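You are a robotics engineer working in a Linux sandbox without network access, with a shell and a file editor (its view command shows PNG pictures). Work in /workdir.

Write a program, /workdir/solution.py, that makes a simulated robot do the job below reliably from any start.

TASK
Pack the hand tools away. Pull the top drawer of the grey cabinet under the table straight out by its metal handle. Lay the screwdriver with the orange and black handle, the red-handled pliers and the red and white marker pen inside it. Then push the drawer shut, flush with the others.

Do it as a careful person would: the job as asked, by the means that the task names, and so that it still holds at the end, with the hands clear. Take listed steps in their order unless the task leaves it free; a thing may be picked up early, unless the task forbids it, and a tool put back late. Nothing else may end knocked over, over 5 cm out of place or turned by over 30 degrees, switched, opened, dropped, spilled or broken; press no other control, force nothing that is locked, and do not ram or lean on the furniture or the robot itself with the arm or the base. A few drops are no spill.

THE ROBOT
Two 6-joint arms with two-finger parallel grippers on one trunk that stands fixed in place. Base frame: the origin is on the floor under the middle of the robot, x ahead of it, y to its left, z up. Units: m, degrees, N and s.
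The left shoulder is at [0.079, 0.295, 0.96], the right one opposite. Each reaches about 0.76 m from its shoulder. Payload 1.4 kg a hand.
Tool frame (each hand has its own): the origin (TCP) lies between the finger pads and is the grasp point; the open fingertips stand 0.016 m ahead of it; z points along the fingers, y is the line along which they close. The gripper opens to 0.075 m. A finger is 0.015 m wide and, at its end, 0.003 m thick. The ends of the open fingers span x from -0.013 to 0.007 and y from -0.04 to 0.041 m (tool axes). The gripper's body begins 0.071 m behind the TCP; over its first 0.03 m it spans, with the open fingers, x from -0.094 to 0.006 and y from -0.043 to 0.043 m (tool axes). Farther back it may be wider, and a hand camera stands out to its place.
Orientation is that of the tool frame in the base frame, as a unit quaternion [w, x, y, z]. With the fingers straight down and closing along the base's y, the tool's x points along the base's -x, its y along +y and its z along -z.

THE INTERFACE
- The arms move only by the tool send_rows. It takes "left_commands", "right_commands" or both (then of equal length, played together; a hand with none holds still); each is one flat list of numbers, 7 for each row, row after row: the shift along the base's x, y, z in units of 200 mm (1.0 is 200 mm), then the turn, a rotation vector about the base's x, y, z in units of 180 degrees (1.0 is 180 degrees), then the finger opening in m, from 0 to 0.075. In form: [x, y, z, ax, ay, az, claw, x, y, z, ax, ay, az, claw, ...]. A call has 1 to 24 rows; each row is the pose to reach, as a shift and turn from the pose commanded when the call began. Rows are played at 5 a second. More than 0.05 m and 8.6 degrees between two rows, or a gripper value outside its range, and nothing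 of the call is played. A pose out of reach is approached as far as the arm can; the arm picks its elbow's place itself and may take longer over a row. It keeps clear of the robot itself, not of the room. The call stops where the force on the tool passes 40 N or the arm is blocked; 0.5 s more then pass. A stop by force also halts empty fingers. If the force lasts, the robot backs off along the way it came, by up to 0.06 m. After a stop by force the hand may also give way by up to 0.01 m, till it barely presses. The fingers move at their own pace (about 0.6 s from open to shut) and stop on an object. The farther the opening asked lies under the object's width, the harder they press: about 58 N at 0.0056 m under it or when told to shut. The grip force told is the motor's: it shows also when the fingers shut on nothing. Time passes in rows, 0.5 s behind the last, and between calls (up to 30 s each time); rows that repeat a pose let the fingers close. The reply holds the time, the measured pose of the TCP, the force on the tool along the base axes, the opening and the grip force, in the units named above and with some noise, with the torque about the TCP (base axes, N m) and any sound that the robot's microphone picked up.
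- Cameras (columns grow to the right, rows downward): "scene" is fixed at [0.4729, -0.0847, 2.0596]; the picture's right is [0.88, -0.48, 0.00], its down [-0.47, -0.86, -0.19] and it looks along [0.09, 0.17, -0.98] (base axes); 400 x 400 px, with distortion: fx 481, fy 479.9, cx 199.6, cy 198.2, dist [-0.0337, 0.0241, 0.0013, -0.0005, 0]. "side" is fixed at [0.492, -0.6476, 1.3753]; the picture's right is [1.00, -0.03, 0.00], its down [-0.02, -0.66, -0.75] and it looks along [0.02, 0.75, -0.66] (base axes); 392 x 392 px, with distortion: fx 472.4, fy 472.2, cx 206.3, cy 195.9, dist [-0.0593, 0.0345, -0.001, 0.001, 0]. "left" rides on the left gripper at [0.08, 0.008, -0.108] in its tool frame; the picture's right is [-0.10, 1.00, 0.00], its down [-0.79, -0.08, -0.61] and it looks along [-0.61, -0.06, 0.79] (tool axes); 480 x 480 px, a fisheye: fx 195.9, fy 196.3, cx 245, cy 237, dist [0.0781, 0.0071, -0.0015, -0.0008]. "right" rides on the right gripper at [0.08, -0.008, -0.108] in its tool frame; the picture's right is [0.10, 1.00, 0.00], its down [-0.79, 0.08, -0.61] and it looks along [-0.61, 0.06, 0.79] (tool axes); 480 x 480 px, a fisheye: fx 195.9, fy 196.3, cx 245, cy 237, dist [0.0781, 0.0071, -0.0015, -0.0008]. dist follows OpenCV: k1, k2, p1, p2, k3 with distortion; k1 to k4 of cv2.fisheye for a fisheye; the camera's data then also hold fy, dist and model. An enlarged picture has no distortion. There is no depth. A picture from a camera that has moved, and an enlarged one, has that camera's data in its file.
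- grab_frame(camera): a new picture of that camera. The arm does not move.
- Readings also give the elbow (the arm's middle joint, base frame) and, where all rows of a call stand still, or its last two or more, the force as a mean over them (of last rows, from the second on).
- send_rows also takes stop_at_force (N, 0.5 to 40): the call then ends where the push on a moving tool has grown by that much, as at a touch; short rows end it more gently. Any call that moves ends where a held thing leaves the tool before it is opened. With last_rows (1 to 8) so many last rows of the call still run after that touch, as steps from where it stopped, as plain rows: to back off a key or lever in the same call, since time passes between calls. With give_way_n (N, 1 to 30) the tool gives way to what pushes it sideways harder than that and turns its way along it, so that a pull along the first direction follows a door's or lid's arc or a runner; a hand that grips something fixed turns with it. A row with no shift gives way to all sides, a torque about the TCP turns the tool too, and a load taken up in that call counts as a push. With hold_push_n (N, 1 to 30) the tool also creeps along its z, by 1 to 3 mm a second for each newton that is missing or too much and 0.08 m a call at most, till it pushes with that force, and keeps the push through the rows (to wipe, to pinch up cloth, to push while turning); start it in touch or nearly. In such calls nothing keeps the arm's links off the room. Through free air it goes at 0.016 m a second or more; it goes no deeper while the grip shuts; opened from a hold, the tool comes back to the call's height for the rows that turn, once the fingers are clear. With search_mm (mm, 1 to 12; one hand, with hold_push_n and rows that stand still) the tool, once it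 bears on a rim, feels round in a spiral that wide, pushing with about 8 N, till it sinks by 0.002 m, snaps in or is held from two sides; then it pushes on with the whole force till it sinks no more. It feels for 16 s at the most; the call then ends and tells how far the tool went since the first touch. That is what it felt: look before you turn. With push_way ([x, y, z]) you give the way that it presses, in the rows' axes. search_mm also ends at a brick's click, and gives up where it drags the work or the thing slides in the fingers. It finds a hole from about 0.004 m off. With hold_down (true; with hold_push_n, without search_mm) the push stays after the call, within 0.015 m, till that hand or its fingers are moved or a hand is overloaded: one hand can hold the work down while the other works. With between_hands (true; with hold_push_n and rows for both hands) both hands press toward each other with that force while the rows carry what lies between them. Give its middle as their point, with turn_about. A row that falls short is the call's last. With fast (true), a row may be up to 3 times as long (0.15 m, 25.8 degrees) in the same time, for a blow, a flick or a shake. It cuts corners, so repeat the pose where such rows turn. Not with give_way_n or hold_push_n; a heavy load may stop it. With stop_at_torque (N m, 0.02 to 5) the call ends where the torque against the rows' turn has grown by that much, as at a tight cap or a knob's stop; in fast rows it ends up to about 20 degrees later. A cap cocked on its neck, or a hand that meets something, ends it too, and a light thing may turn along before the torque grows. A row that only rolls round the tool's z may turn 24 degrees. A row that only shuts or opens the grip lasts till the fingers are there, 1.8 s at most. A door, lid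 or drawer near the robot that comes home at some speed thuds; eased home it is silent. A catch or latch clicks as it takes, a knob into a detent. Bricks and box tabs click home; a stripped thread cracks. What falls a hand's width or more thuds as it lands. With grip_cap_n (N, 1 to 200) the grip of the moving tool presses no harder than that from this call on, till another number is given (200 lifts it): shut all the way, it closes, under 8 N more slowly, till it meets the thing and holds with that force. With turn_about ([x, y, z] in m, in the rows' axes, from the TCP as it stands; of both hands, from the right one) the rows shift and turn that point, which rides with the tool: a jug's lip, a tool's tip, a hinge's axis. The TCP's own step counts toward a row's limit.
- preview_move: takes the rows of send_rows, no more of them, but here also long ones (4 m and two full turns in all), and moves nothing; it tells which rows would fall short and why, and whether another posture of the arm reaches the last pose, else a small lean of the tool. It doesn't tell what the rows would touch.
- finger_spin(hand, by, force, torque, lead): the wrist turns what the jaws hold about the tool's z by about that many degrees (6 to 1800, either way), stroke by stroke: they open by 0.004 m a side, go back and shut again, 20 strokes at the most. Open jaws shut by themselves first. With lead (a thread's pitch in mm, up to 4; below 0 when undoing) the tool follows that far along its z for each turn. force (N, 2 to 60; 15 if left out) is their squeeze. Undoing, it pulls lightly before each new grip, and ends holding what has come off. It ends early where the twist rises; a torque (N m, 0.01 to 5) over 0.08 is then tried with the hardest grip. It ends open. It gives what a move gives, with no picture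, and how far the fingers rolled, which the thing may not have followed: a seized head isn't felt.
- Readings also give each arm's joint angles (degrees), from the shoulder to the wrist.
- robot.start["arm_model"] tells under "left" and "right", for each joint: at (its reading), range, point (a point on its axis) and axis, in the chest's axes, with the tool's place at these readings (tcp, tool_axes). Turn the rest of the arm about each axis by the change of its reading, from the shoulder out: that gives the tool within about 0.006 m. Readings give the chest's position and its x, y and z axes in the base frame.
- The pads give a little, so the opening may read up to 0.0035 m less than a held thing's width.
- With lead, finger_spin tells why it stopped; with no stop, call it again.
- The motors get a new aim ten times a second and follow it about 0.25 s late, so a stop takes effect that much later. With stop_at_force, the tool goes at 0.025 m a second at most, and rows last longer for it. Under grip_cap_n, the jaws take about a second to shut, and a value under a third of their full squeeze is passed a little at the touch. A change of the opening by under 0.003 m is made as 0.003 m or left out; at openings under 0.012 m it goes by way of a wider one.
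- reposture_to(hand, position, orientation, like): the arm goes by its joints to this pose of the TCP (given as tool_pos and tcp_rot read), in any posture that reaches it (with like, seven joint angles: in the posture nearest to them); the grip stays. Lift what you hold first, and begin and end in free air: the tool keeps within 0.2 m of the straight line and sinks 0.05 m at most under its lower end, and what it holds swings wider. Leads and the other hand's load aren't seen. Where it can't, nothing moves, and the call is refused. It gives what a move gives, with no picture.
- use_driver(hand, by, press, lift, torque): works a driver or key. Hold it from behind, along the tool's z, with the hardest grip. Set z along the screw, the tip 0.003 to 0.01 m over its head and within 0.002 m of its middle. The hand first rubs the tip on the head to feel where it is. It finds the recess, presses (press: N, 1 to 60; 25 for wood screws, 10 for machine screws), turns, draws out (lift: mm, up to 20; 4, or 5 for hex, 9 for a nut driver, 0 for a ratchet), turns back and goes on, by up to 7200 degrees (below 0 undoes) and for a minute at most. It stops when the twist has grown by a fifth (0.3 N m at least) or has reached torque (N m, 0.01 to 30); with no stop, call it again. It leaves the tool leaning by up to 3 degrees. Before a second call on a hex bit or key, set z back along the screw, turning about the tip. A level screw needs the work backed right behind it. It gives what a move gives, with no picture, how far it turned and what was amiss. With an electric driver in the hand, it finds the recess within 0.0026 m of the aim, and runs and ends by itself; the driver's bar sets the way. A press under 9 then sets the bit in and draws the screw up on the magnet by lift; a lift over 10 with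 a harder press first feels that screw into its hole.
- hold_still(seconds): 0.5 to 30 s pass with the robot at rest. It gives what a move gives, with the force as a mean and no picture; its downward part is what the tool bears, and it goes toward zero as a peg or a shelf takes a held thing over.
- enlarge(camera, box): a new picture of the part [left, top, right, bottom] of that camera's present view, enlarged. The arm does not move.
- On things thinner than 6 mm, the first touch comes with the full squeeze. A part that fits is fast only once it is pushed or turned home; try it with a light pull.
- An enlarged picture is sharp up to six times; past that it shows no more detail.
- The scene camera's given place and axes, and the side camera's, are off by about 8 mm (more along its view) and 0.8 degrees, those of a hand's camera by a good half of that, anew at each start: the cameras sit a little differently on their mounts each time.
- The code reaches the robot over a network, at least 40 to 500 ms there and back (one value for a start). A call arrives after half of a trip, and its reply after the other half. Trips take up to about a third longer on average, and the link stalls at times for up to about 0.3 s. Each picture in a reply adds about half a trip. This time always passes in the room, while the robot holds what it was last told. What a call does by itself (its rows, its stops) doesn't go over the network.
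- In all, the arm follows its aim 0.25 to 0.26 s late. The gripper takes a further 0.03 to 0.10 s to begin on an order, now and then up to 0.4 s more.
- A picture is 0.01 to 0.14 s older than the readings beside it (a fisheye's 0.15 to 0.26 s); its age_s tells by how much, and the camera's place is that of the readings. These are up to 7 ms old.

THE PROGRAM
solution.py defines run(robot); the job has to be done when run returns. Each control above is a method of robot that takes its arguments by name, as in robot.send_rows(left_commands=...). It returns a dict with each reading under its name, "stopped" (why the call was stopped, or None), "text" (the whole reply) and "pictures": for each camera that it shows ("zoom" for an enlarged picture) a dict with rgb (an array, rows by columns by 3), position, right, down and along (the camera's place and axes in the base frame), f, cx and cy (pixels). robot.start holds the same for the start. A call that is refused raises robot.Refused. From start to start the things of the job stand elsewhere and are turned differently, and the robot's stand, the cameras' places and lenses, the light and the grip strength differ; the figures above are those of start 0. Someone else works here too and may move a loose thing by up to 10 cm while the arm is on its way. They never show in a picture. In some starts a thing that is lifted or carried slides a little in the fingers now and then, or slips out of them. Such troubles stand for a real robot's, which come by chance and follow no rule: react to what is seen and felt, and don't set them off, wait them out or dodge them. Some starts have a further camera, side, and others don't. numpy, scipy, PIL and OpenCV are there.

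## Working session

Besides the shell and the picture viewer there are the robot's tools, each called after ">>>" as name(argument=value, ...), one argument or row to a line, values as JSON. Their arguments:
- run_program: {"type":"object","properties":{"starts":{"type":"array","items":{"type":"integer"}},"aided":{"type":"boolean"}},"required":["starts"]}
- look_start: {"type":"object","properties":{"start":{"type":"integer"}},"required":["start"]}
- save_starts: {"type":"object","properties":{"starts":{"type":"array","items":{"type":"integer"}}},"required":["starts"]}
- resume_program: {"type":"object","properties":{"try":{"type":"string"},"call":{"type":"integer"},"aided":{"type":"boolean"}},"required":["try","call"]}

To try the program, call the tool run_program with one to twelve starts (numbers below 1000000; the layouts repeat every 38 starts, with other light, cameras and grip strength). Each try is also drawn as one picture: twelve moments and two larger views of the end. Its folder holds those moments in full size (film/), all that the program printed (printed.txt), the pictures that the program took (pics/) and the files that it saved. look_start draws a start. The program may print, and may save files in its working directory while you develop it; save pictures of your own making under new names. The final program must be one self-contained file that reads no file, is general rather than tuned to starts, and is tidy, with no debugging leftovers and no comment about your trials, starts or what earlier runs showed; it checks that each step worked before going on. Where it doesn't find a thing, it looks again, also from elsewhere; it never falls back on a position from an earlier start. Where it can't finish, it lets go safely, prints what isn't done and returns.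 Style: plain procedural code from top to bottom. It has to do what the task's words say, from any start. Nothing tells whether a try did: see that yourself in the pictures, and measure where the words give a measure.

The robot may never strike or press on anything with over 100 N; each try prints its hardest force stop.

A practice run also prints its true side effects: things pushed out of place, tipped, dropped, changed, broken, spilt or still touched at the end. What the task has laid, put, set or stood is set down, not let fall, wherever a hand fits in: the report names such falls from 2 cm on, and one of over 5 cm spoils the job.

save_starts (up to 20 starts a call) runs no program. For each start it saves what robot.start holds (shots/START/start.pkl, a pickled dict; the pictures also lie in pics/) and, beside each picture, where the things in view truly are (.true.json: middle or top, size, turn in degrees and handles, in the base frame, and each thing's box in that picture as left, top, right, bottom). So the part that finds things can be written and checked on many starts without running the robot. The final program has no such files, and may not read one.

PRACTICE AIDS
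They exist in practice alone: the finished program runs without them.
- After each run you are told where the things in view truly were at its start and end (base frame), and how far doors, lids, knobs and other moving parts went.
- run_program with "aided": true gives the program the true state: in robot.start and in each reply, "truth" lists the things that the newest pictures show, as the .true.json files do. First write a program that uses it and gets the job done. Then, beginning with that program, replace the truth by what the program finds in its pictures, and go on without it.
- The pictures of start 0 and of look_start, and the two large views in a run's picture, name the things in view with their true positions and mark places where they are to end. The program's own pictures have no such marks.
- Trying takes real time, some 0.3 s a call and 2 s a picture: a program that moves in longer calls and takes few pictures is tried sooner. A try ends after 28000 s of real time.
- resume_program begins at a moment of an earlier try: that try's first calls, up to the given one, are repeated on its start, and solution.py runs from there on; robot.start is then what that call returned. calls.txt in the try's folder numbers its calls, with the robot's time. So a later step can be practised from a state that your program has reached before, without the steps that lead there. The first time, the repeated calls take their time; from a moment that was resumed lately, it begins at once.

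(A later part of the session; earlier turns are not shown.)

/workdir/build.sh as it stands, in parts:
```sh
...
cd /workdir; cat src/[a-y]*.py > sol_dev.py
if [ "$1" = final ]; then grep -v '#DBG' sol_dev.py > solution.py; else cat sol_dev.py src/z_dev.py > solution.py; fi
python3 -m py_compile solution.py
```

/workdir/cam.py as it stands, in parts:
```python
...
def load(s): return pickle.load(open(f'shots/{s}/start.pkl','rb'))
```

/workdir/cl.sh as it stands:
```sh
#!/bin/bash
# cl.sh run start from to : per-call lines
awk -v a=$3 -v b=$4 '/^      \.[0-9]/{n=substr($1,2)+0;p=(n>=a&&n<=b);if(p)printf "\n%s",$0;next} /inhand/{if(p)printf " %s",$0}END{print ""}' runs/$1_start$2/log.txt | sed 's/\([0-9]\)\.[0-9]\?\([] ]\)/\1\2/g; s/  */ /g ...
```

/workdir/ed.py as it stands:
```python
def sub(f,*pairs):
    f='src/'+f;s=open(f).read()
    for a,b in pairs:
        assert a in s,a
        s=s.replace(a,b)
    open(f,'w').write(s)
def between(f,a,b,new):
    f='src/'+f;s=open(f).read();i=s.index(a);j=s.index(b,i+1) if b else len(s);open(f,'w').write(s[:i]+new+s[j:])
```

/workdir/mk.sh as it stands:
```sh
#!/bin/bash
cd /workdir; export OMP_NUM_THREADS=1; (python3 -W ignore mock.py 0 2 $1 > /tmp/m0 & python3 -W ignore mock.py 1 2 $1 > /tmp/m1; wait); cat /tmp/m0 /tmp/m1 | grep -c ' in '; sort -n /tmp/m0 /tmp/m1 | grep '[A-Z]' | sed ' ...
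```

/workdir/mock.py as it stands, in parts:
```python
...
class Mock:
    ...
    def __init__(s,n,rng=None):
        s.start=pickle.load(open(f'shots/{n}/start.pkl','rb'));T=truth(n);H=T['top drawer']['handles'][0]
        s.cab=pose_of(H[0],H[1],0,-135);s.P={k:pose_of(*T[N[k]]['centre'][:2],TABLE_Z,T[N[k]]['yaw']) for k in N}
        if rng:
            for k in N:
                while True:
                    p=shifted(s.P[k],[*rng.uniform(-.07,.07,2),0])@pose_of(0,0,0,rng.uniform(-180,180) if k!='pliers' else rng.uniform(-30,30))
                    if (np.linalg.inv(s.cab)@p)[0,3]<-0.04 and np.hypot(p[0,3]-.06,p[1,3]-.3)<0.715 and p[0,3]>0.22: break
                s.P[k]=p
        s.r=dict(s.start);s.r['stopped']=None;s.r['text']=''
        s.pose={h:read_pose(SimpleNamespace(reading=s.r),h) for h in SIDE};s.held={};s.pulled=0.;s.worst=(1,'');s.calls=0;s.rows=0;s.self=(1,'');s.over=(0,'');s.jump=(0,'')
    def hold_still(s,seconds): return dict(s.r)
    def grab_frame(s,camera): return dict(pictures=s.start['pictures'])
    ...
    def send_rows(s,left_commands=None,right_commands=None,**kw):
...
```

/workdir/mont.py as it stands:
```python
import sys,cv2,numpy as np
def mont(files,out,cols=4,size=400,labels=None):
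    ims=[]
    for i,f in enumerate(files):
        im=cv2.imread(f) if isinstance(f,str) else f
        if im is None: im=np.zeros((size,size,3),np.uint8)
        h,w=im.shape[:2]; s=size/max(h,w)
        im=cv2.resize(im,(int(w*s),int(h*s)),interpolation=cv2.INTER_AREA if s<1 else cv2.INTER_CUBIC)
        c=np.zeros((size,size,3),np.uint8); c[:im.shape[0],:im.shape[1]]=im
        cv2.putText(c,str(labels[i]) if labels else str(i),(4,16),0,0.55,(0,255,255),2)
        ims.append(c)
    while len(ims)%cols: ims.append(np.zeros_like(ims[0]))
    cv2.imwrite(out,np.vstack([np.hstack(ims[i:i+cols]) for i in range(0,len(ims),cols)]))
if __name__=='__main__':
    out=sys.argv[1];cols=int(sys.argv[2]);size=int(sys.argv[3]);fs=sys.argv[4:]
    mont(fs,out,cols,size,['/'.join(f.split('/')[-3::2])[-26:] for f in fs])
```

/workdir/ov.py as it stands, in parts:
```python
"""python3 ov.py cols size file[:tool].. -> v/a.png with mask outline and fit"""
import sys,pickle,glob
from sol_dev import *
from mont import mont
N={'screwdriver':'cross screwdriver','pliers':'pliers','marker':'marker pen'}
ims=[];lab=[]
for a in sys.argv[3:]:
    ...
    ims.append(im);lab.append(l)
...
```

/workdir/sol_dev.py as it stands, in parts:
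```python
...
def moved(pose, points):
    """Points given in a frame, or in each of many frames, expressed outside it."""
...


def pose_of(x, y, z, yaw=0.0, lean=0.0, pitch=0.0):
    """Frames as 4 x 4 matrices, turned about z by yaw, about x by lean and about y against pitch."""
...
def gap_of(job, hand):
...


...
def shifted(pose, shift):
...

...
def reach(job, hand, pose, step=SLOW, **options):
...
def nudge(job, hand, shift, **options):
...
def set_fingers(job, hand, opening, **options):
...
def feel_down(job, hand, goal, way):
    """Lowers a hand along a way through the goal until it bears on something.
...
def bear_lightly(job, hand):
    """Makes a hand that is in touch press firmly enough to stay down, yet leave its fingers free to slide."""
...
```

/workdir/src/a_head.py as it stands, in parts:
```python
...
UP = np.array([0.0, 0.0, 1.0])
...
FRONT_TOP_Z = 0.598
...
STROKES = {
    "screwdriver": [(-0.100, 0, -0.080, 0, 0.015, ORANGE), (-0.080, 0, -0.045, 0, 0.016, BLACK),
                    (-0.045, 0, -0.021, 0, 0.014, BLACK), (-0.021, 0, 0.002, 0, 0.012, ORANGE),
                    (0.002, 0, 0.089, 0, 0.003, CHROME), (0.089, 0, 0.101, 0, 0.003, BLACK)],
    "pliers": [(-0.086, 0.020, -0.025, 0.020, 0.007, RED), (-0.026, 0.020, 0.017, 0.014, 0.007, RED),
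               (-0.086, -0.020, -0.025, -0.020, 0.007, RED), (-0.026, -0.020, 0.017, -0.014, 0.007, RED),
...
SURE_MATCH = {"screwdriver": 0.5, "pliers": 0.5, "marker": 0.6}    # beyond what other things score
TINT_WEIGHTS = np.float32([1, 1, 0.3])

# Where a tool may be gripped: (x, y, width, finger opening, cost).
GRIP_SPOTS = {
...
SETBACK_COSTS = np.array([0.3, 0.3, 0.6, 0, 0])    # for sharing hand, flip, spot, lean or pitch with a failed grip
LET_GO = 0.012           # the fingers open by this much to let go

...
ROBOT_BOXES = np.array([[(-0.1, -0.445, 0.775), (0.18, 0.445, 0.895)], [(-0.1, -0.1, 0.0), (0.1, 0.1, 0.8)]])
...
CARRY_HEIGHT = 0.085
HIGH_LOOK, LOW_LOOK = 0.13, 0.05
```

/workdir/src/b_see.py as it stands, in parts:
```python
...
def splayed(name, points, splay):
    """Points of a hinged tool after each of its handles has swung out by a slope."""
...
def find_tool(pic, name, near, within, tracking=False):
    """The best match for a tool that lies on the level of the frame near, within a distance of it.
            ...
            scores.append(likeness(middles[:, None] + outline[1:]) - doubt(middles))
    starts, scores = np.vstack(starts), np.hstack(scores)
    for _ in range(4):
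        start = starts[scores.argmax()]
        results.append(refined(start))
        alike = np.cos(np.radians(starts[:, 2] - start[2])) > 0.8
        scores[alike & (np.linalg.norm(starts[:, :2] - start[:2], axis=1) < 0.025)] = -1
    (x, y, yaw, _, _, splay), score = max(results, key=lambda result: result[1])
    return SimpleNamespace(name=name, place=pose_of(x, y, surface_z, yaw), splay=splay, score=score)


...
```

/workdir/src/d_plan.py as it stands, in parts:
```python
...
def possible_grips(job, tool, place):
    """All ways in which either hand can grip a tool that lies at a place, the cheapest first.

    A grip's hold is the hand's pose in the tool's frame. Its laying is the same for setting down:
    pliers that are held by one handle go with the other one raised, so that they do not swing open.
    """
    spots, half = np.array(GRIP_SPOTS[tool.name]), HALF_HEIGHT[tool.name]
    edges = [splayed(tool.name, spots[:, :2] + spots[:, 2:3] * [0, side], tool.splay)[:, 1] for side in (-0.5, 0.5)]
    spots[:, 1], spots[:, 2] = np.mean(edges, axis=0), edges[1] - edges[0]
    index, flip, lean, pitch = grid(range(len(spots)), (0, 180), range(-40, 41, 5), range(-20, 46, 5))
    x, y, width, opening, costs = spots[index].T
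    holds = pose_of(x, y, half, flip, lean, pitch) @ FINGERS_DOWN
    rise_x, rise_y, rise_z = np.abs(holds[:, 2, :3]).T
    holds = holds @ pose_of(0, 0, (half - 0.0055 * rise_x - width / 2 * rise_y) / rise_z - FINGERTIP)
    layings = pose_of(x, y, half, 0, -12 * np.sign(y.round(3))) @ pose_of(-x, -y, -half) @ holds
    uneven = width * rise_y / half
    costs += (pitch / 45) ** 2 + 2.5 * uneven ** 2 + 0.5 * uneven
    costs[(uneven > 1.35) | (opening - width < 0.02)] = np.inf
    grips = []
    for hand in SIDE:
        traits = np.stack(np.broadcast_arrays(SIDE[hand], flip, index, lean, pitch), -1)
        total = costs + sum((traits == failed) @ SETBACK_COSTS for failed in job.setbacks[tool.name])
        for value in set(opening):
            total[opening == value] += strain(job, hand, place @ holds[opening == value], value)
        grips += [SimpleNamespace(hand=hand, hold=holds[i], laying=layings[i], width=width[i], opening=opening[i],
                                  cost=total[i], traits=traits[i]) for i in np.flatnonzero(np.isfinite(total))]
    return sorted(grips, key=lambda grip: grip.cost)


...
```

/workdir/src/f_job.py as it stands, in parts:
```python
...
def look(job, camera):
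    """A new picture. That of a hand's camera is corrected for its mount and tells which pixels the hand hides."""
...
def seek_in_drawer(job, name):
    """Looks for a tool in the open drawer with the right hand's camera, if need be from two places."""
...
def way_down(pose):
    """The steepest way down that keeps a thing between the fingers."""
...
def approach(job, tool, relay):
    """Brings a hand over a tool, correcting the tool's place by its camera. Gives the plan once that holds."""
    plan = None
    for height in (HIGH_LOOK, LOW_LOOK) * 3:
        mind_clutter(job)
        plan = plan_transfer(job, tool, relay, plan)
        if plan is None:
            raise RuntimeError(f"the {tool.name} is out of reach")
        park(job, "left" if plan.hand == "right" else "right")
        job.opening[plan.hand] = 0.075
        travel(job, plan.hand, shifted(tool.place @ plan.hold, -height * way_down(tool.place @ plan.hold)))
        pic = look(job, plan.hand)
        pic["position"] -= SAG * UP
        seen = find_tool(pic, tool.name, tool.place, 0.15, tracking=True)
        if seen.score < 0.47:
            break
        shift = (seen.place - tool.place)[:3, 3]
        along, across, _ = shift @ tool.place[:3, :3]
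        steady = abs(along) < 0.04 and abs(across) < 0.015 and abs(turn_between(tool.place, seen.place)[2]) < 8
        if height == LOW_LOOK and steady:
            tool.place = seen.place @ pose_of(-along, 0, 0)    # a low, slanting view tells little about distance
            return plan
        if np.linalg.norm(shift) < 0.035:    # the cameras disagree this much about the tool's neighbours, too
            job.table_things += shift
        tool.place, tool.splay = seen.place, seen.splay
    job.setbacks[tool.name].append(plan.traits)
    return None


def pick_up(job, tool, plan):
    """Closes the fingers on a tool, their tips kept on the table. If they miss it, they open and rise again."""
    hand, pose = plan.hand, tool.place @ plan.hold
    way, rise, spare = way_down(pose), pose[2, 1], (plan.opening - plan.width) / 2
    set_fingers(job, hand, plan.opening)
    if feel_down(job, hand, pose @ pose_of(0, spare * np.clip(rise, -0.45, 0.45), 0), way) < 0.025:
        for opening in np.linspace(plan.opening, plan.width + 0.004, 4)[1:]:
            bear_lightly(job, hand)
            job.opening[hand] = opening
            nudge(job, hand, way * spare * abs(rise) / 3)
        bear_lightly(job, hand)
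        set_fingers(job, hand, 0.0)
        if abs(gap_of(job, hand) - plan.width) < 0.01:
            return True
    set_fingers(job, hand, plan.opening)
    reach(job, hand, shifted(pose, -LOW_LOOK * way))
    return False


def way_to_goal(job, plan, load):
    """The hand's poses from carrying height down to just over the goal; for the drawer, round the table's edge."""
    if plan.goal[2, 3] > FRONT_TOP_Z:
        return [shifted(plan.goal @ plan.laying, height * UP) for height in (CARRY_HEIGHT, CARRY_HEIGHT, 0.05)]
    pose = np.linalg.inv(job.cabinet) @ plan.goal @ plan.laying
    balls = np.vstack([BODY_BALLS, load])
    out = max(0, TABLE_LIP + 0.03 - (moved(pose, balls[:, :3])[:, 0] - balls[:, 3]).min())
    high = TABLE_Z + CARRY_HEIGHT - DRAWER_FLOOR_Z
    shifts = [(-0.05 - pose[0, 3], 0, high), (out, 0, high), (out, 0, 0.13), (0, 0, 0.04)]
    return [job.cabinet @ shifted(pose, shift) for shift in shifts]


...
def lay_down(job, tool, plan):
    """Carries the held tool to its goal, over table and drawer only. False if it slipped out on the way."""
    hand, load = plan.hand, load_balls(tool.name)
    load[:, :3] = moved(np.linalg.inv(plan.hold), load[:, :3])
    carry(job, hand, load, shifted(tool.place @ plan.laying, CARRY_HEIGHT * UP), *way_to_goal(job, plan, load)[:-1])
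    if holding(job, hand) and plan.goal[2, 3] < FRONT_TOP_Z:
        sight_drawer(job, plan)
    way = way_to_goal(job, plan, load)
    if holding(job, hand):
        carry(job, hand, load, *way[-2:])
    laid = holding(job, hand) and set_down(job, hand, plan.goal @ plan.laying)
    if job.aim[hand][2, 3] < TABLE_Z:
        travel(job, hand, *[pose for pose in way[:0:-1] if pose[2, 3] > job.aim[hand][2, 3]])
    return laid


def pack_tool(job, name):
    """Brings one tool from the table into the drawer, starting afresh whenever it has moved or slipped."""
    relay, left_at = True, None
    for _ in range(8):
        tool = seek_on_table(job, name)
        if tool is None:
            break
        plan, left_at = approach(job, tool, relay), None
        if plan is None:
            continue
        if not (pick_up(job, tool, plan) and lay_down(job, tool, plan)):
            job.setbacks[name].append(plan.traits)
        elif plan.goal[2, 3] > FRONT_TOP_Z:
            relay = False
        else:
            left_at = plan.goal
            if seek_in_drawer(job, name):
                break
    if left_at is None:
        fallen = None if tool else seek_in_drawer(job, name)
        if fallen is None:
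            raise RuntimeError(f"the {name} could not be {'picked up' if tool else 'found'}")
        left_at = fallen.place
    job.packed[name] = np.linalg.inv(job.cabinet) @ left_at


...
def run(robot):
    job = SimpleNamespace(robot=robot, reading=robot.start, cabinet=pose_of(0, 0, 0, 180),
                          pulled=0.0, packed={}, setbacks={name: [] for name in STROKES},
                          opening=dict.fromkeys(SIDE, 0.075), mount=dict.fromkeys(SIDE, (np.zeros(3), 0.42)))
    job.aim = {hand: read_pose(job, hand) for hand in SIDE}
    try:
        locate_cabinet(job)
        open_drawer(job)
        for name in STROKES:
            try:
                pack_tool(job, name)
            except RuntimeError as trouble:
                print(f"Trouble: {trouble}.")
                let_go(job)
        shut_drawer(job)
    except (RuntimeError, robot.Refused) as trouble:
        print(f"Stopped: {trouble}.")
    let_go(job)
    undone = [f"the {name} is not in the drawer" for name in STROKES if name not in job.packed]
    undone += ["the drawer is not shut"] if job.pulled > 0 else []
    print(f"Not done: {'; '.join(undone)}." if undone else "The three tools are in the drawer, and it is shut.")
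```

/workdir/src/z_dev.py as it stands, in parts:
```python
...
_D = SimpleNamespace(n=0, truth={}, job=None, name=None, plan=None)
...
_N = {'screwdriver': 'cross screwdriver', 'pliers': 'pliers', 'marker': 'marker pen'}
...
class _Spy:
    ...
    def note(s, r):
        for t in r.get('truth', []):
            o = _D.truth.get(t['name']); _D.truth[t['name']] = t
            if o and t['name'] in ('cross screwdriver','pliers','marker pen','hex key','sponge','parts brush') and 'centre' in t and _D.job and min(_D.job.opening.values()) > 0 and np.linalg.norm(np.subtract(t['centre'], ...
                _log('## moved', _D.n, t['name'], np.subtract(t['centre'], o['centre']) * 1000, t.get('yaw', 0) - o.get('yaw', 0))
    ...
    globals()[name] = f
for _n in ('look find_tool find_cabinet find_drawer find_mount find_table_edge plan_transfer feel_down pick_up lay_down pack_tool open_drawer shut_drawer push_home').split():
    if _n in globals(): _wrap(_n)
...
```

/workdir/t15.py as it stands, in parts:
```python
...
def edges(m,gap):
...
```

View /workdir/v/a.png

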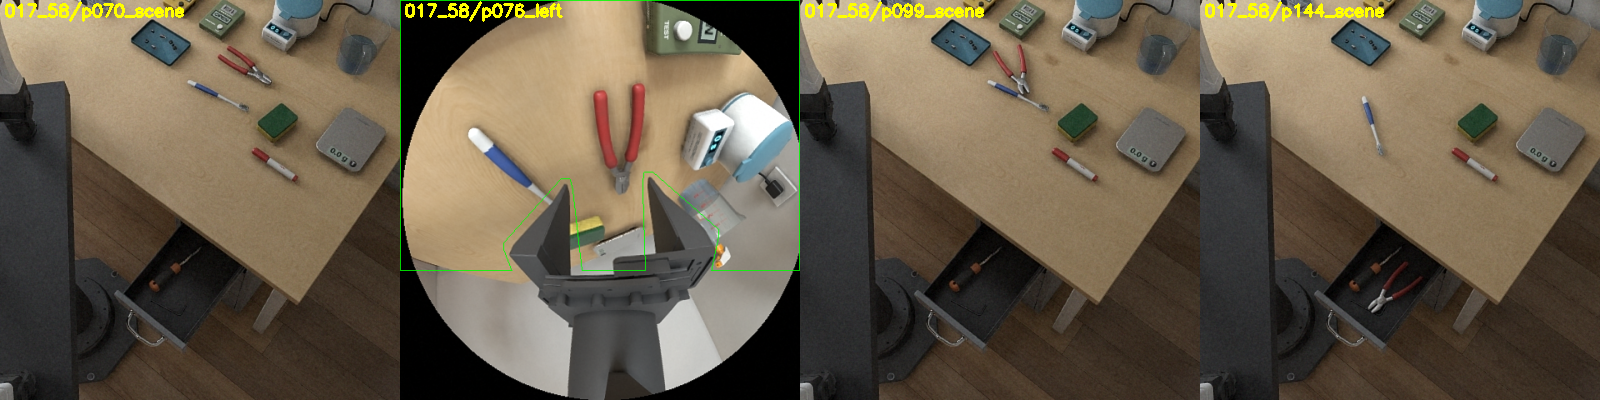

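```bash
cd /workdir; ./cl.sh 017 58 106 126; ls runs/017_start58/film; sed -n '118,124p' runs/017_start58/calls.txt | cut -c1-200; ./cl.sh 017 43 28 50 | tail -14
```

```text
 .106 l6 [527 504 833] lag [1 0 6] rot [0 -0 -0] F [-1 0 1] gap 0.04 0 [-22 60 48 68 109 79]
 .107 l3 [527 505 810] lag [1 1 8] rot [-0 -0 -0] F [-0 0 0] gap 0.04 0 [-22 61 51 64 109 80]
 .108 l1 [527 504 805] lag [1 1 8] rot [-0 -0 -0] F [-3 -0 1] gap 0.04 0 [-22 61 52 63 109 80]
 .109 l1 [526 504 799] lag [1 2 7] rot [-0 -0 -0] F [-1 0 1] gap 0.04 0 [-22 61 53 62 109 80]
 .110 l1 [527 504 795] lag [2 2 8] rot [-0 -0 -0] F [4 1 1] gap 0.04 0 [-22 61 53 61 109 80]
 .111 l1 [527 503 789] lag [2 2 7] rot [-0 -0 -0] F [-0 0 1] gap 0.04 0 [-22 62 54 60 109 80]
 .112 l1 [527 504 783] lag [2 2 6] rot [-0 -0 -0] F [-0 0 1] gap 0.04 0 [-22 62 54 60 109 80]
 .113 l1 [526 503 779] lag [2 2 7] rot [-0 -0 -0] F [-0 -0 0] gap 0.04 0 [-22 62 55 59 109 80]
 .114 l1 [527 504 776] lag [2 2 9] rot [-0 -0 -0] F [-2 -0 3] gap 0.04 0 [-22 63 55 58 109 80]
 .115 l1 [527 504 776] lag [2 2 14] rot [-0 -0 -0] F [2 0 5] gap 0.04 0 [-22 62 55 58 109 80]
 .116 l1 [526 504 776] lag [2 2 19] rot [0 -0 -0] F [-1 0 6] gap 0.04 0 [-22 63 55 58 110 80]
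 .117 l1 [524 503 776] lag [0 1 19] rot [0 -0 -0] F [3 1 6] gap 0.0331 0 [-22 62 56 58 110 80]
 .118 l1 [524 503 775] lag [-0 1 19] rot [0 -0 -0] F [1 0 6] gap 0.0267 2 [-22 62 56 58 110 80]
 .119 l1 [526 504 775] lag [1 2 18] rot [0 -0 -0] F [-4 -1 5] gap 0.0189 1 [-22 62 56 58 110 80]
 .120 l6 [530 506 775] lag [5 4 18] rot [1 -1 -0] F [-2 0 4] gap 0.0131 54 [-22 62 56 57 110 80] ih [-8 -18 9] -3 1
 .121 l24 [511 147 855] lag [-7 3 -6] rot [-0 1 0] F [-7 3 -1] gap 0.0129 53 [19 38 83 44 106 74] ih [-1 -15 9] -3 4
 .122 l22 [394 -41 657] lag [-8 7 -5] rot [1 2 -0] F [-4 5 2] gap 0.0129 54 [47 64 84 23 110 92] ih [0 -13 4] -3 3
 .125 l6 [424 -2 569] lag [-8 8 -3] rot [1 1 -0] F [-3 2 2] gap 0.0129 53 [41 78 79 11 109 85] ih [0 -13 6] -2 4
 .126 l2 [434 -10 555] lag [-5 5 -2] rot [0 0 -0] F [-6 5 4] gap 0.0129 53 [41 82 73 12 109 85] ih [0 -13 6] -2 4
00_0s.png
01_27s.png
02_54s.png
03_79s.png
04_102s.png
05_127s.png
06_162s.png
07_203s.png
08_250s.png
09_311s.png
10_369s.png
11_459s.png
118 261.8 s send_rows
119 263.0 s send_rows
120 265.2 s send_rows
121 272.0 s send_rows
122 277.2 s send_rows
123 278.7 s hold_still
124 279.0 s grab_frame
 .37 l1 [306 284 779] lag [1 1 4] rot [0 -0 0] F [-2 1 5] gap 0.0579 0 [2 15 138 19 83 -18]
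 .38 l1 [307 286 779] lag [2 3 4] rot [0 -0 0] F [-1 0 5] gap 0.0469 0 [2 16 138 19 83 -18]
 .39 l1 [308 285 778] lag [3 2 4] rot [0 -0 0] F [-1 1 5] gap 0.0349 0 [2 16 138 18 82 -18]
 .40 l6 [308 285 778] lag [3 2 4] rot [0 -0 0] F [-0 1 5] gap 0.0336 56 [2 16 138 18 83 -18] ih [9 5 14] 5 0
 .41 l3 [300 284 796] lag [-3 3 -4] rot [0 0 0] F [-0 0 -2] gap 0.0336 56 [2 12 137 24 83 -18] ih [9 5 14] 5 1
 .42 l1 [304 283 795] lag [-1 3 -0] rot [0 -0 0] F [-3 0 1] gap 0.0336 56 [2 12 137 23 83 -18] ih [9 4 14] 5 0
 .43 l1 [306 283 791] lag [0 3 0] rot [0 -0 0] F [-1 -0 1] gap 0.0336 56 [2 13 137 22 83 -18] ih [9 4 15] 5 0
 .44 l1 [308 283 788] lag [2 3 2] rot [0 -0 0] F [0 0 0] gap 0.0336 56 [2 14 137 21 83 -18] ih [9 4 14] 5 0
 .45 l1 [306 282 783] lag [2 2 2] rot [0 -0 0] F [0 1 0] gap 0.0336 56 [2 14 138 19 83 -18] ih [9 4 14] 5 0
 .46 l1 [306 283 778] lag [3 2 2] rot [0 -0 0] F [0 -0 1] gap 0.0336 55 [2 15 138 18 83 -18] ih [9 5 14] 5 0
 .47 l1 [306 283 778] lag [3 2 7] rot [0 -0 0] F [0 0 9] gap 0.0336 55 [2 15 138 18 83 -18] ih [9 5 15] 5 0
 .48 l1 [306 282 779] lag [3 2 2] rot [0 -0 0] F [1 1 1] gap 0.0336 56 [2 15 138 18 83 -18] ih [9 4 14] 5 0
 .49 l6 [304 278 780] lag [1 -1 3] rot [-0 -0 0] F [1 -0 3] gap 0.0454 0 [2 15 138 19 82 -17]
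 .50 l5 [299 279 821] lag [-4 -4 -4] rot [-0 0 0] F [-3 0 -2] gap 0.0456 0 [2 7 135 30 82 -18]
```

```bash
cd /workdir; cat > solution.py <<'E'
import numpy as np, cv2
def run(robot):
    def show(r,k):
        print(k,r['left_tool_pos'],[(t['name'][:6],t['centre'],t.get('yaw'),t.get('tilt')) for t in r['truth'] if t['name'] in('pliers','parts brush')])
    r=robot.grab_frame(camera='left');cv2.imwrite('a.png',r['pictures']['left']['rgb'][...,::-1])
    show(robot.hold_still(seconds=.5),'s')
    show(robot.send_rows(left_commands=[0,0,0,0,0,0,0]*6),'g')
    r=robot.grab_frame(camera='left');cv2.imwrite('b.png',r['pictures']['left']['rgb'][...,::-1])
    for k in range(3): show(robot.send_rows(left_commands=[0,0,.1,0,0,0,0,0,0,.2,0,0,0,0]),k)
    r=robot.grab_frame(camera='left');cv2.imwrite('c.png',r['pictures']['left']['rgb'][...,::-1])
E
```

```text
(no output)
```

>>> resume_program(
  try="017_start58",
  call=119,
  aided=true,
)

```text
start 58: the program ran to its end; ended at 272 s after 8 calls; force stops 0; side effects: brush was pushed out of place; pliers is still touched; picture: runs/018_start58/film.png
truly, at the start (base frame, m): top drawer middle [0.585, 0.133, 0.537], slid to 0.0 (shut 0.0, open 0.315); cross screwdriver middle [0.41, 0.212, 0.775], turned -73.0 degrees; pliers middle [0.645, 0.482, 0.768], turned -48.0 degrees; marker pen middle [0.672, 0.174, 0.769], turned 134.0 degrees; parts brush middle [0.558, 0.403, 0.768], turned -37.0 degrees; scorched armature middle [0.401, 0.588, 0.768], turned -53.0 degrees; rear wheelset middle [0.454, 0.59, 0.769], turned -70.0 degrees; split tyre middle [0.382, 0.615, 0.767], turned -45.0 degrees; parts tray middle [0.42, 0.605, 0.767], turned -45.0 degrees; sponge middle [0.7, 0.29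, 0.776]; motor armature middle [0.429, 0.626, 0.768], turned -25.0 degrees; cleaning rag middle [0.611, 0.156, 0.623], its own corners [[0.452, 0.148, 0.623], [0.613, 0.001, 0.624], [0.762, 0.162, 0.623], [0.601, 0.309, 0.624]], 100% lying open
truly, at the end (base frame, m): top drawer middle [0.385, -0.067, 0.537], slid to 0.2825 (shut 0.0, open 0.315); cross screwdriver middle [0.401, 0.009, 0.531], turned 35.0 degrees; top drawer inside top [0.437, -0.015, 0.516], turned -45.0 degrees; pliers middle [0.534, 0.476, 0.844], turned -81.0 degrees; marker pen middle [0.672, 0.174, 0.769], turned 134.0 degrees; rear wheelset middle [0.454, 0.59, 0.769], turned -70.0 degrees; armature tester button middle [0.595, 0.624, 0.787], slid to -0.0 (shut 0.0, open 0.003); parts tray middle [0.42, 0.605, 0.767], turned -45.0 degrees; scorched armature middle [0.401, 0.588, 0.768], turned -53.0 degrees; motor armature middle [0.429, 0.626, 0.768], turned -25.0 degrees; parts brush middle [0.472, 0.344, 0.768], turned -64.0 degrees; split tyre middle [0.382, 0.615, 0.767], turned -45.0 degrees; armature tester middle [0.608, 0.665, 0.775], turned -45.0 degrees; cleaner start button middle [0.773, 0.556, 0.807], slid to -0.0 (shut 0.0, open 0.003); gauss meter middle [0.509, 0.764, 0.772], turned -45.0 degrees; sponge middle [0.7, 0.29, 0.776]
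truly, parts that move: top drawer slides from 0 (shut) to 315 (open) mm: 0 at the start, 0 to 282.6 on the way, 282.5 at the end; parts box latch turns from 0 (shut) to 110 (open) degrees: 13 at the start, 13 to 13 on the way, 13 at the end; parts box lid turns from 0 (shut) to 172 (open) degrees: 6.8 at the start, 6.8 to 6.8 on the way, 6.8 at the end; second drawer slides from 0 (shut) to 315 (open) mm: 0 at the start, 0 to 0 on the way, 0 at the end; third drawer slides from 0 (shut) to 315 (open) mm: 0 at the start, 0 to 0 on the way, 0 at the end; fourth drawer slides from 0 (shut) to 315 (open) mm: 0 at the start, 0 to 0 on the way, 0 at the end; armature tester button slides from 0 (shut) to 3 (open) mm: -0 at the start, -0 to -0 on the way, -0 at the end; bench scale tare button slides from 0 (shut) to 2 (open) mm: -0 at the start, -0 to -0 on the way, -0 at the end
s [0.5263, 0.5042, 0.7758] [('pliers', [0.549, 0.483, 0.768], -70.0, 1), ('parts ', [0.558, 0.403, 0.768], -37.0, 0)]
g [0.5306, 0.5061, 0.776] [('pliers', [0.547, 0.481, 0.768], -81.0, 1), ('parts ', [0.472, 0.344, 0.768], -64.0, 0)]
0 [0.5173, 0.5008, 0.7842] [('pliers', [0.532, 0.476, 0.774], -81.0, 4), ('parts ', [0.472, 0.344, 0.768], -64.0, 0)]
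1 [0.5155, 0.501, 0.8153] [('pliers', [0.531, 0.475, 0.804], -81.0, 5), ('parts ', [0.472, 0.344, 0.768], -64.0, 0)]
2 [0.5193, 0.501, 0.8551] [('pliers', [0.534, 0.476, 0.844], -81.0, 5), ('parts ', [0.472, 0.344, 0.768], -64.0, 0)]
```

```bash
cd /workdir; cat > solution.py <<'E'
import numpy as np, cv2
def run(robot):
    def show(r,k):
        print(k,r['clock'],r['left_finger_gap'],r['left_grip_force'],r['left_tool_pos'],[(t['name'][:6],t['centre'],t.get('yaw'),t.get('tilt')) for t in r['truth'] if t['name'] in('pliers','parts brush')])
    r=robot.grab_frame(camera='left')
    show(robot.send_rows(left_commands=[0,0,0,0,0,0,0]*6,grip_cap_n=5),'g')
    show(robot.send_rows(left_commands=[0,0,0,0,0,0,0]*6,grip_cap_n=200),'g')
    show(robot.send_rows(left_commands=[0,0,.1,0,0,0,0,0,0,.2,0,0,0,0]),'l')
E
python3 - <<'E'
import glob,re
for f in sorted(glob.glob('runs/01[2367]_*/log.txt')):
    L=open(f).read().splitlines();out=[]
    for i,l in enumerate(L):
        if ' find_tool pli' in l and 'ERR' in l: e=int(l.split(',')[-1][:-1]);sp=l.split(' sp')[1].split()[0]
        if ' find_tool ' in l: nm=l.split()[2]
        if ' plan_transfer [' in l: p=l.split('[')[1].split()[:5]
        if ' pick_up True' in l and nm=='pli' and 'inhand' in L[i-1]: out.append(f'spot{p[2]} sp{sp} turn {int(L[i-1].split()[-2])+e}')
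    for o in out: print(o)
E
```

```text
spot6 sp-0.03 turn 5
spot0 sp-0.01 turn 2
spot0 sp-0.07 turn 3
spot3 sp-0.02 turn -1
spot0 sp-0.01 turn 0
spot0 sp-0.03 turn 0
spot5 sp-0.08 turn 25
spot2 sp-0.01 turn -7
spot5 sp-0.07 turn 7
spot0 sp-0.03 turn -1
spot6 sp-0.02 turn 10
spot5 sp-0.07 turn 6
spot0 sp-0.02 turn 1
spot2 sp0.01 turn -7
spot1 sp-0.02 turn 0
spot3 sp-0.03 turn 1
spot0 sp-0.03 turn -1
spot5 sp0.00 turn 18
spot5 sp0.01 turn 3
spot3 sp-0.07 turn 0
spot2 sp-0.02 turn -5
spot0 sp-0.01 turn 1
spot2 sp-0.07 turn -6
spot5 sp-0.04 turn 33
spot0 sp-0.05 turn 1
spot5 sp-0.01 turn 10
spot0 sp-0.01 turn 1
spot2 sp-0.02 turn -6
spot5 sp-0.05 turn 7
spot3 sp-0.04 turn -3
spot0 sp-0.04 turn -1
spot2 sp0.21 turn -21
spot0 sp-0.03 turn -4
spot0 sp-0.01 turn -3
spot0 sp-0.08 turn 2
spot2 sp0.01 turn -8
spot2 sp-0.06 turn -7
spot2 sp-0.02 turn -6
spot3 sp0.11 turn -9
spot5 sp0.19 turn 3
spot2 sp-0.05 turn -2
spot5 sp-0.04 turn 34
spot5 sp-0.05 turn 9
spot5 sp-0.03 turn 7
spot5 sp-0.02 turn 7
spot5 sp-0.04 turn 9
spot0 sp-0.07 turn 1
spot0 sp0.00 turn 0
```

>>> resume_program(
  try="017_start58",
  call=119,
  aided=true,
)

```text
start 58: the program ran to its end; ended at 269 s after 4 calls; force stops 0; side effects: brush was pushed out of place; pliers is still touched; picture: runs/019_start58/film.png
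truly, at the start (base frame, m): top drawer middle [0.585, 0.133, 0.537], slid to 0.0 (shut 0.0, open 0.315); cross screwdriver middle [0.41, 0.212, 0.775], turned -73.0 degrees; pliers middle [0.645, 0.482, 0.768], turned -48.0 degrees; marker pen middle [0.672, 0.174, 0.769], turned 134.0 degrees; parts brush middle [0.558, 0.403, 0.768], turned -37.0 degrees; scorched armature middle [0.401, 0.588, 0.768], turned -53.0 degrees; rear wheelset middle [0.454, 0.59, 0.769], turned -70.0 degrees; split tyre middle [0.382, 0.615, 0.767], turned -45.0 degrees; parts tray middle [0.42, 0.605, 0.767], turned -45.0 degrees; sponge middle [0.7, 0.29, 0.776]; motor armature middle [0.429, 0.626, 0.768], turned -25.0 degrees; cleaning rag middle [0.611, 0.156, 0.623], its own corners [[0.452, 0.148, 0.623], [0.613, 0.001, 0.624], [0.762, 0.162, 0.623], [0.601, 0.309, 0.624]], 100% lying open
truly, at the end (base frame, m): top drawer middle [0.385, -0.067, 0.537], slid to 0.2825 (shut 0.0, open 0.315); cross screwdriver middle [0.401, 0.009, 0.531], turned 35.0 degrees; top drawer inside top [0.437, -0.015, 0.516], turned -45.0 degrees; pliers middle [0.535, 0.478, 0.772], turned -79.0 degrees; marker pen middle [0.672, 0.174, 0.769], turned 134.0 degrees; rear wheelset middle [0.454, 0.59, 0.769], turned -70.0 degrees; parts tray middle [0.42, 0.605, 0.767], turned -45.0 degrees; armature tester button middle [0.595, 0.624, 0.787], slid to -0.0 (shut 0.0, open 0.003); parts brush middle [0.501, 0.354, 0.768], turned -70.0 degrees; scorched armature middle [0.401, 0.588, 0.768], turned -53.0 degrees; split tyre middle [0.382, 0.615, 0.767], turned -45.0 degrees; armature tester middle [0.608, 0.665, 0.775], turned -45.0 degrees; gauss meter button middle [0.494, 0.725, 0.787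], slid to -0.0 (shut 0.0, open 0.003); gauss meter middle [0.509, 0.764, 0.772], turned -45.0 degrees; cleaner start button middle [0.773, 0.556, 0.807], slid to -0.0 (shut 0.0, open 0.003); sponge middle [0.7, 0.29, 0.776]
truly, parts that move: top drawer slides from 0 (shut) to 315 (open) mm: 0 at the start, 0 to 282.5 on the way, 282.5 at the end; armature tester button slides from 0 (shut) to 3 (open) mm: -0 at the start, -0 to -0 on the way, -0 at the end; gauss meter button slides from 0 (shut) to 3 (open) mm: -0 at the start, -0 to -0 on the way, -0 at the end; cleaner start button slides from 0 (shut) to 3 (open) mm: -0 at the start, -0 to -0 on the way, -0 at the end
g 265.8 0.0159 4.7 [0.5287, 0.5052, 0.7757] [('pliers', [0.549, 0.483, 0.768], -73.0, 1), ('parts ', [0.556, 0.401, 0.768], -38.0, 11)]
g 267.8 0.0131 53.5 [0.5313, 0.5063, 0.7754] [('pliers', [0.549, 0.481, 0.768], -80.0, 1), ('parts ', [0.501, 0.354, 0.768], -70.0, 0)]
l 269.0 0.0131 53.8 [0.5188, 0.5036, 0.7818] [('pliers', [0.535, 0.478, 0.772], -79.0, 4), ('parts ', [0.501, 0.354, 0.768], -70.0, 0)]
```

```bash
cd /workdir; cat > solution.py <<'E'
import numpy as np, cv2
def run(robot):
    def show(r,k):
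        print(k,r['clock'],r['left_finger_gap'],r['left_grip_force'],r['left_tool_pos'],[(t['name'][:6],t['centre'],t.get('yaw'),t.get('tilt')) for t in r['truth'] if t['name'] in('pliers','parts brush')])
    r=robot.grab_frame(camera='left')
    for c in (4,7,12,20,35,200): show(robot.send_rows(left_commands=[0,0,0,0,0,0,0]*4,grip_cap_n=c),c)
    show(robot.send_rows(left_commands=[0,0,.1,0,0,0,0,0,0,.2,0,0,0,0]),'l')
E
```

```text
(no output)
```

>>> resume_program(
  try="017_start58",
  call=119,
  aided=true,
)

```text
start 58: the program ran to its end; ended at 275 s after 8 calls; force stops 0; side effects: pliers is still touched; picture: runs/020_start58/film.png
truly, at the start (base frame, m): top drawer middle [0.585, 0.133, 0.537], slid to 0.0 (shut 0.0, open 0.315); cross screwdriver middle [0.41, 0.212, 0.775], turned -73.0 degrees; pliers middle [0.645, 0.482, 0.768], turned -48.0 degrees; marker pen middle [0.672, 0.174, 0.769], turned 134.0 degrees; parts brush middle [0.558, 0.403, 0.768], turned -37.0 degrees; scorched armature middle [0.401, 0.588, 0.768], turned -53.0 degrees; rear wheelset middle [0.454, 0.59, 0.769], turned -70.0 degrees; split tyre middle [0.382, 0.615, 0.767], turned -45.0 degrees; parts tray middle [0.42, 0.605, 0.767], turned -45.0 degrees; sponge middle [0.7, 0.29, 0.776]; motor armature middle [0.429, 0.626, 0.768], turned -25.0 degrees; cleaning rag middle [0.611, 0.156, 0.623], its own corners [[0.452, 0.148, 0.623], [0.613, 0.001, 0.624], [0.762, 0.162, 0.623], [0.601, 0.309, 0.624]], 100% lying open
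truly, at the end (base frame, m): top drawer middle [0.385, -0.067, 0.537], slid to 0.2825 (shut 0.0, open 0.315); cross screwdriver middle [0.401, 0.009, 0.531], turned 35.0 degrees; top drawer inside top [0.437, -0.015, 0.516], turned -45.0 degrees; pliers middle [0.536, 0.478, 0.771], turned -79.0 degrees; marker pen middle [0.672, 0.174, 0.769], turned 134.0 degrees; rear wheelset middle [0.454, 0.59, 0.769], turned -70.0 degrees; parts brush middle [0.54, 0.39, 0.768], turned -48.0 degrees; parts tray middle [0.42, 0.605, 0.767], turned -45.0 degrees; armature tester button middle [0.595, 0.624, 0.787], slid to -0.0 (shut 0.0, open 0.003); scorched armature middle [0.401, 0.588, 0.768], turned -53.0 degrees; split tyre middle [0.382, 0.615, 0.767], turned -45.0 degrees; armature tester middle [0.608, 0.665, 0.775], turned -45.0 degrees; gauss meter button middle [0.494, 0.725, 0.787], slid to -0.0 (shut 0.0, open 0.003); gauss meter middle [0.509, 0.764, 0.772], turned -45.0 degrees; cleaner start button middle [0.773, 0.556, 0.807], slid to -0.0 (shut 0.0, open 0.003); sponge middle [0.7, 0.29, 0.776]
truly, parts that move: top drawer slides from 0 (shut) to 315 (open) mm: 0 at the start, 0 to 282.5 on the way, 282.5 at the end; armature tester button slides from 0 (shut) to 3 (open) mm: -0 at the start, -0 to -0 on the way, -0 at the end; gauss meter button slides from 0 (shut) to 3 (open) mm: -0 at the start, -0 to -0 on the way, -0 at the end; cleaner start button slides from 0 (shut) to 3 (open) mm: -0 at the start, -0 to -0 on the way, -0 at the end
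4 265.4 0.0159 4.7 [0.5287, 0.5052, 0.7757] [('pliers', [0.549, 0.483, 0.768], -73.0, 1), ('parts ', [0.556, 0.401, 0.768], -38.0, 11)]
7 267.0 0.0159 5.4 [0.5287, 0.5052, 0.7756] [('pliers', [0.549, 0.483, 0.768], -73.0, 1), ('parts ', [0.556, 0.401, 0.768], -38.0, 11)]
12 268.7 0.0138 14.8 [0.5304, 0.5064, 0.7757] [('pliers', [0.549, 0.482, 0.768], -78.0, 1), ('parts ', [0.547, 0.394, 0.768], -45.0, 11)]
20 270.3 0.0136 16.0 [0.5304, 0.5063, 0.7755] [('pliers', [0.549, 0.482, 0.768], -78.0, 1), ('parts ', [0.547, 0.394, 0.768], -45.0, 11)]
35 272.0 0.0133 30.1 [0.5305, 0.5069, 0.7758] [('pliers', [0.549, 0.482, 0.768], -78.0, 1), ('parts ', [0.547, 0.394, 0.768], -45.0, 11)]
200 273.6 0.0131 54.5 [0.5307, 0.5069, 0.7758] [('pliers', [0.549, 0.482, 0.768], -78.0, 1), ('parts ', [0.547, 0.394, 0.768], -45.0, 11)]
l 274.8 0.0131 54.5 [0.5201, 0.5025, 0.7811] [('pliers', [0.537, 0.478, 0.771], -79.0, 3), ('parts ', [0.54, 0.39, 0.768], -48.0, 11)]
```

```bash
cd /workdir; ls runs/017_start43/*.pkl | head -8; python3 ov.py 3 480 017_start43/p021 017_start43/p024 017_start43/p027
```

```text
runs/017_start43/p003_scene.pkl
runs/017_start43/p007_right.pkl
runs/017_start43/p010_right.pkl
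runs/017_start43/p021_scene.pkl
runs/017_start43/p024_left.pkl
runs/017_start43/p027_left.pkl
runs/017_start43/p052_scene.pkl
runs/017_start43/p055_left.pkl
```

View /workdir/v/a.png

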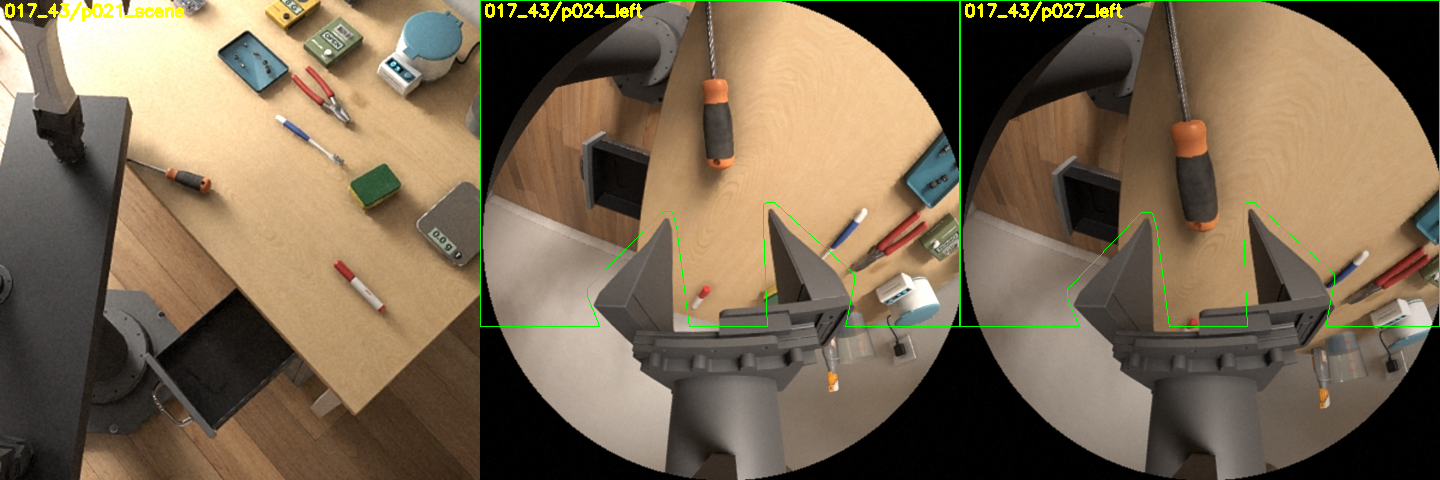

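```bash
cd /workdir; cat > /tmp/e.py <<'E'
import sys; sys.path.insert(0,'.')
from ed import *
between('a_head.py','# Where a tool may be gripped','LANES =','''# Where a tool may be gripped: (x, y, slope of the gripped part, width, finger opening, cost).
GRIP_SPOTS = {
    "screwdriver": [(x, 0, 0, width, 0.07, cost)
                    for x, width, cost in ((-0.05, 0.031, 0.0), (-0.035, 0.028, 0.1), (-0.065, 0.031, 0.2))],
    "pliers": [(-0.005, 0, 0, 0.048, 0.075, 0.0), (-0.03, 0, 0, 0.054, 0.075, 0.5)]
    + [(x, side * y, side * slope, 0.015, 0.04, cost) for side in (-1, 1)
       for x, y, slope, cost in ((-0.015, 0.0185, -0.12, 1.0), (-0.04, 0.02, -0.02, 1.3), (-0.065, 0.02, 0, 2.0))],
    "marker": [(x, 0, 0, 0.018, 0.055, (x / 0.04) ** 2) for x in np.linspace(-0.054, 0.054, 9)],
}
''')
sub('a_head.py',('''LET_GO =''','''GRIP_STAGES = (5, 12, 25, 200)    # newtons; a sudden grip would jerk the tool against its neighbours
LET_GO ='''))
sub('d_plan.py',('''    edges = [splayed(tool.name, spots[:, :2] + spots[:, 2:3] * [0, side], tool.splay)[:, 1] for side in (-0.5, 0.5)]
    spots[:, 1], spots[:, 2] = np.mean(edges, axis=0), edges[1] - edges[0]
''','''    edges = [splayed(tool.name, spots[:, :2] + spots[:, 3:4] * [0, side], tool.splay)[:, 1] for side in (-0.5, 0.5)]
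    spots[:, 2] += np.sign(spots[:, 1]) * tool.splay
    spots[:, 1], spots[:, 3] = np.mean(edges, axis=0), edges[1] - edges[0]
'''),('''    x, y, width, opening, costs = spots[index].T
    holds = pose_of(x, y, half, flip, lean, pitch)''','''    x, y, slope, width, opening, costs = spots[index].T
    holds = pose_of(x, y, half, flip + np.degrees(np.arctan(slope)), lean, pitch)'''))
sub('b_see.py',('splay=splay, score=score)','splay=np.clip(splay, 0, 0.3), score=score)'))
between('f_job.py','def pick_up(','def way_to_goal(','''def still_there(job, hand, tool, height):
    """Whether a tool still lies where it did, as seen by a hand that has met the table at a height over its goal."""
    pic = look(job, hand)
    pic["position"] -= height * UP
    seen = find_tool(pic, tool.name, tool.place, 0.12, tracking=True)
    return seen.score < FAIR_MATCH or np.linalg.norm((seen.place - tool.place)[:3, 3]) < 0.035


def pick_up(job, tool, plan):
    """Closes the fingers on a tool, their tips kept on the table. If they miss it, they open and rise again."""
    hand, pose = plan.hand, tool.place @ plan.hold
    way, rise, spare = way_down(pose), pose[2, 1], (plan.opening - plan.width) / 2
    set_fingers(job, hand, plan.opening)
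    height = feel_down(job, hand, pose @ pose_of(0, spare * np.clip(rise, -0.45, 0.45), 0), way)
    if height < 0.025 and still_there(job, hand, tool, height):
        for opening in np.linspace(plan.opening, plan.width + 0.004, 4)[1:]:
            bear_lightly(job, hand)
            job.opening[hand] = opening
            nudge(job, hand, way * spare * abs(rise) / 3)
        bear_lightly(job, hand)
        for force in GRIP_STAGES:
            set_fingers(job, hand, 0.0, grip_cap_n=force)
        if abs(gap_of(job, hand) - plan.width) < 0.01:
            return True
    set_fingers(job, hand, plan.opening)
    reach(job, hand, shifted(pose, -LOW_LOOK * way))
    return False


def way_up(pose, load):
    """The hand's poses from a grip up to carrying height; a tool under the robot's plate is first drawn out."""
    ahead = max(0, ROBOT_BOXES[0, 1, 0] + 0.015 - (moved(pose, load[:, :3])[:, 0] - load[:, 3]).min())
    return [shifted(pose, (ahead, 0, height)) for height in (0.01, CARRY_HEIGHT)]


''')
sub('f_job.py',('''shifted(tool.place @ plan.laying, CARRY_HEIGHT * UP), *way_to_goal''','''*way_up(tool.place @ plan.laying, load), *way_to_goal'''),
('seen.score < 0.47','seen.score < FAIR_MATCH'),
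('''        if not (pick_up(job, tool, plan) and lay_down(job, tool, plan)):
            job.setbacks[name].append(plan.traits)
        elif plan.goal[2, 3] > FRONT_TOP_Z:
            relay = False
        else:
            left_at = plan.goal
            if seek_in_drawer(job, name):
                break
''','''        job.setbacks[name].append(plan.traits)    # stands unless this grip works
        if pick_up(job, tool, plan) and lay_down(job, tool, plan):
            job.setbacks[name].clear()
            if plan.goal[2, 3] > FRONT_TOP_Z:
                relay = False
                continue
            left_at = plan.goal
            if seek_in_drawer(job, name):
                break
'''),
('''        for name in STROKES:
            try:
                pack_tool(job, name)
''','''        for name in list(STROKES) * 2:
            try:
                if name not in job.packed:
                    pack_tool(job, name)
'''),
('f"the {tool.name} is out of reach"','f"no hand can reach the {tool.name}"'),
('''    undone = [f"the {name} is not in the drawer" for name in STROKES if name not in job.packed]
    undone += ["the drawer is not shut"] if job.pulled > 0 else []
    print(f"Not done: {'; '.join(undone)}."''','''    undone = [f"packing the {name}" for name in STROKES if name not in job.packed]
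    undone += ["shutting the drawer"] if job.pulled > 0 else []
    print(f"Not done: {', '.join(undone)}."'''))
sub('a_head.py',('TINT_WEIGHTS =','FAIR_MATCH = 0.47        # enough for a tool that is known to lie close by\nTINT_WEIGHTS ='))
sub('z_dev.py',('feel_down pick_up','feel_down still_there pick_up'),("and min(_D.job.opening.values()) > 0 and","and (min(_D.job.opening.values()) > 0 or (t['name'] != _N.get(_D.name) and _D.plan)) and"))
E
python3 /tmp/e.py; ./build.sh; sed -i 's/and p\[0,3\]>0.22: break/and p[0,3]>0.19: break/' mock.py; ./mk.sh; ./mk.sh 5
```

```text
38
5 in SELF -0.0 b27 ld/lay_down/carry/follow 
15 in l0> l5> l1> JUMP 16 ld/lay_down/carry/follow
17 in l1> SELF -0.001 b19 pick_up/nudge/reach JUMP 16 run/pack_tool/ld/lay_down/carry/follow
18 in l3> JUMP 17 ld/lay_down/carry/follow
21 in JUMP 17 ld/lay_down/carry/follow
27 in JUMP 16 ld/lay_down/carry/follow
28 in JUMP 16 ld/lay_down/carry/follow
31 in SELF 0.0 b9 pick_up/feel_down/nudge/reach 
Still running in the background as job /tmp/bash_jobs.1000/a04eb777c12a (pid 7189).
```

```bash
tail -n +10 /tmp/bash_jobs.1000/a04eb777c12a/stdout | grep -v '^[0-9]* in [l0-9r> ]*JUMP 1[0-9]'; nproc
```

```text
36
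5 NOT 
5 Not done: packing the screwdriver.
5 Trouble: no hand can reach the screwdriver.
5 Trouble: no hand can reach the screwdriver.
10 Trouble: the screwdriver could not be picked up.
17 in l4> l1> SELF -0.0 b28 ld/lay_down/carry/follow 
22 in SELF -0.011 b12 ld/lay_down/carry/follow 
26 NOT 
26 Not done: packing the marker.
26 Trouble: the marker could not be picked up.
26 Trouble: the marker could not be picked up.
37 in SELF -0.013 b19 ld/lay_down/carry/follow 
2
```

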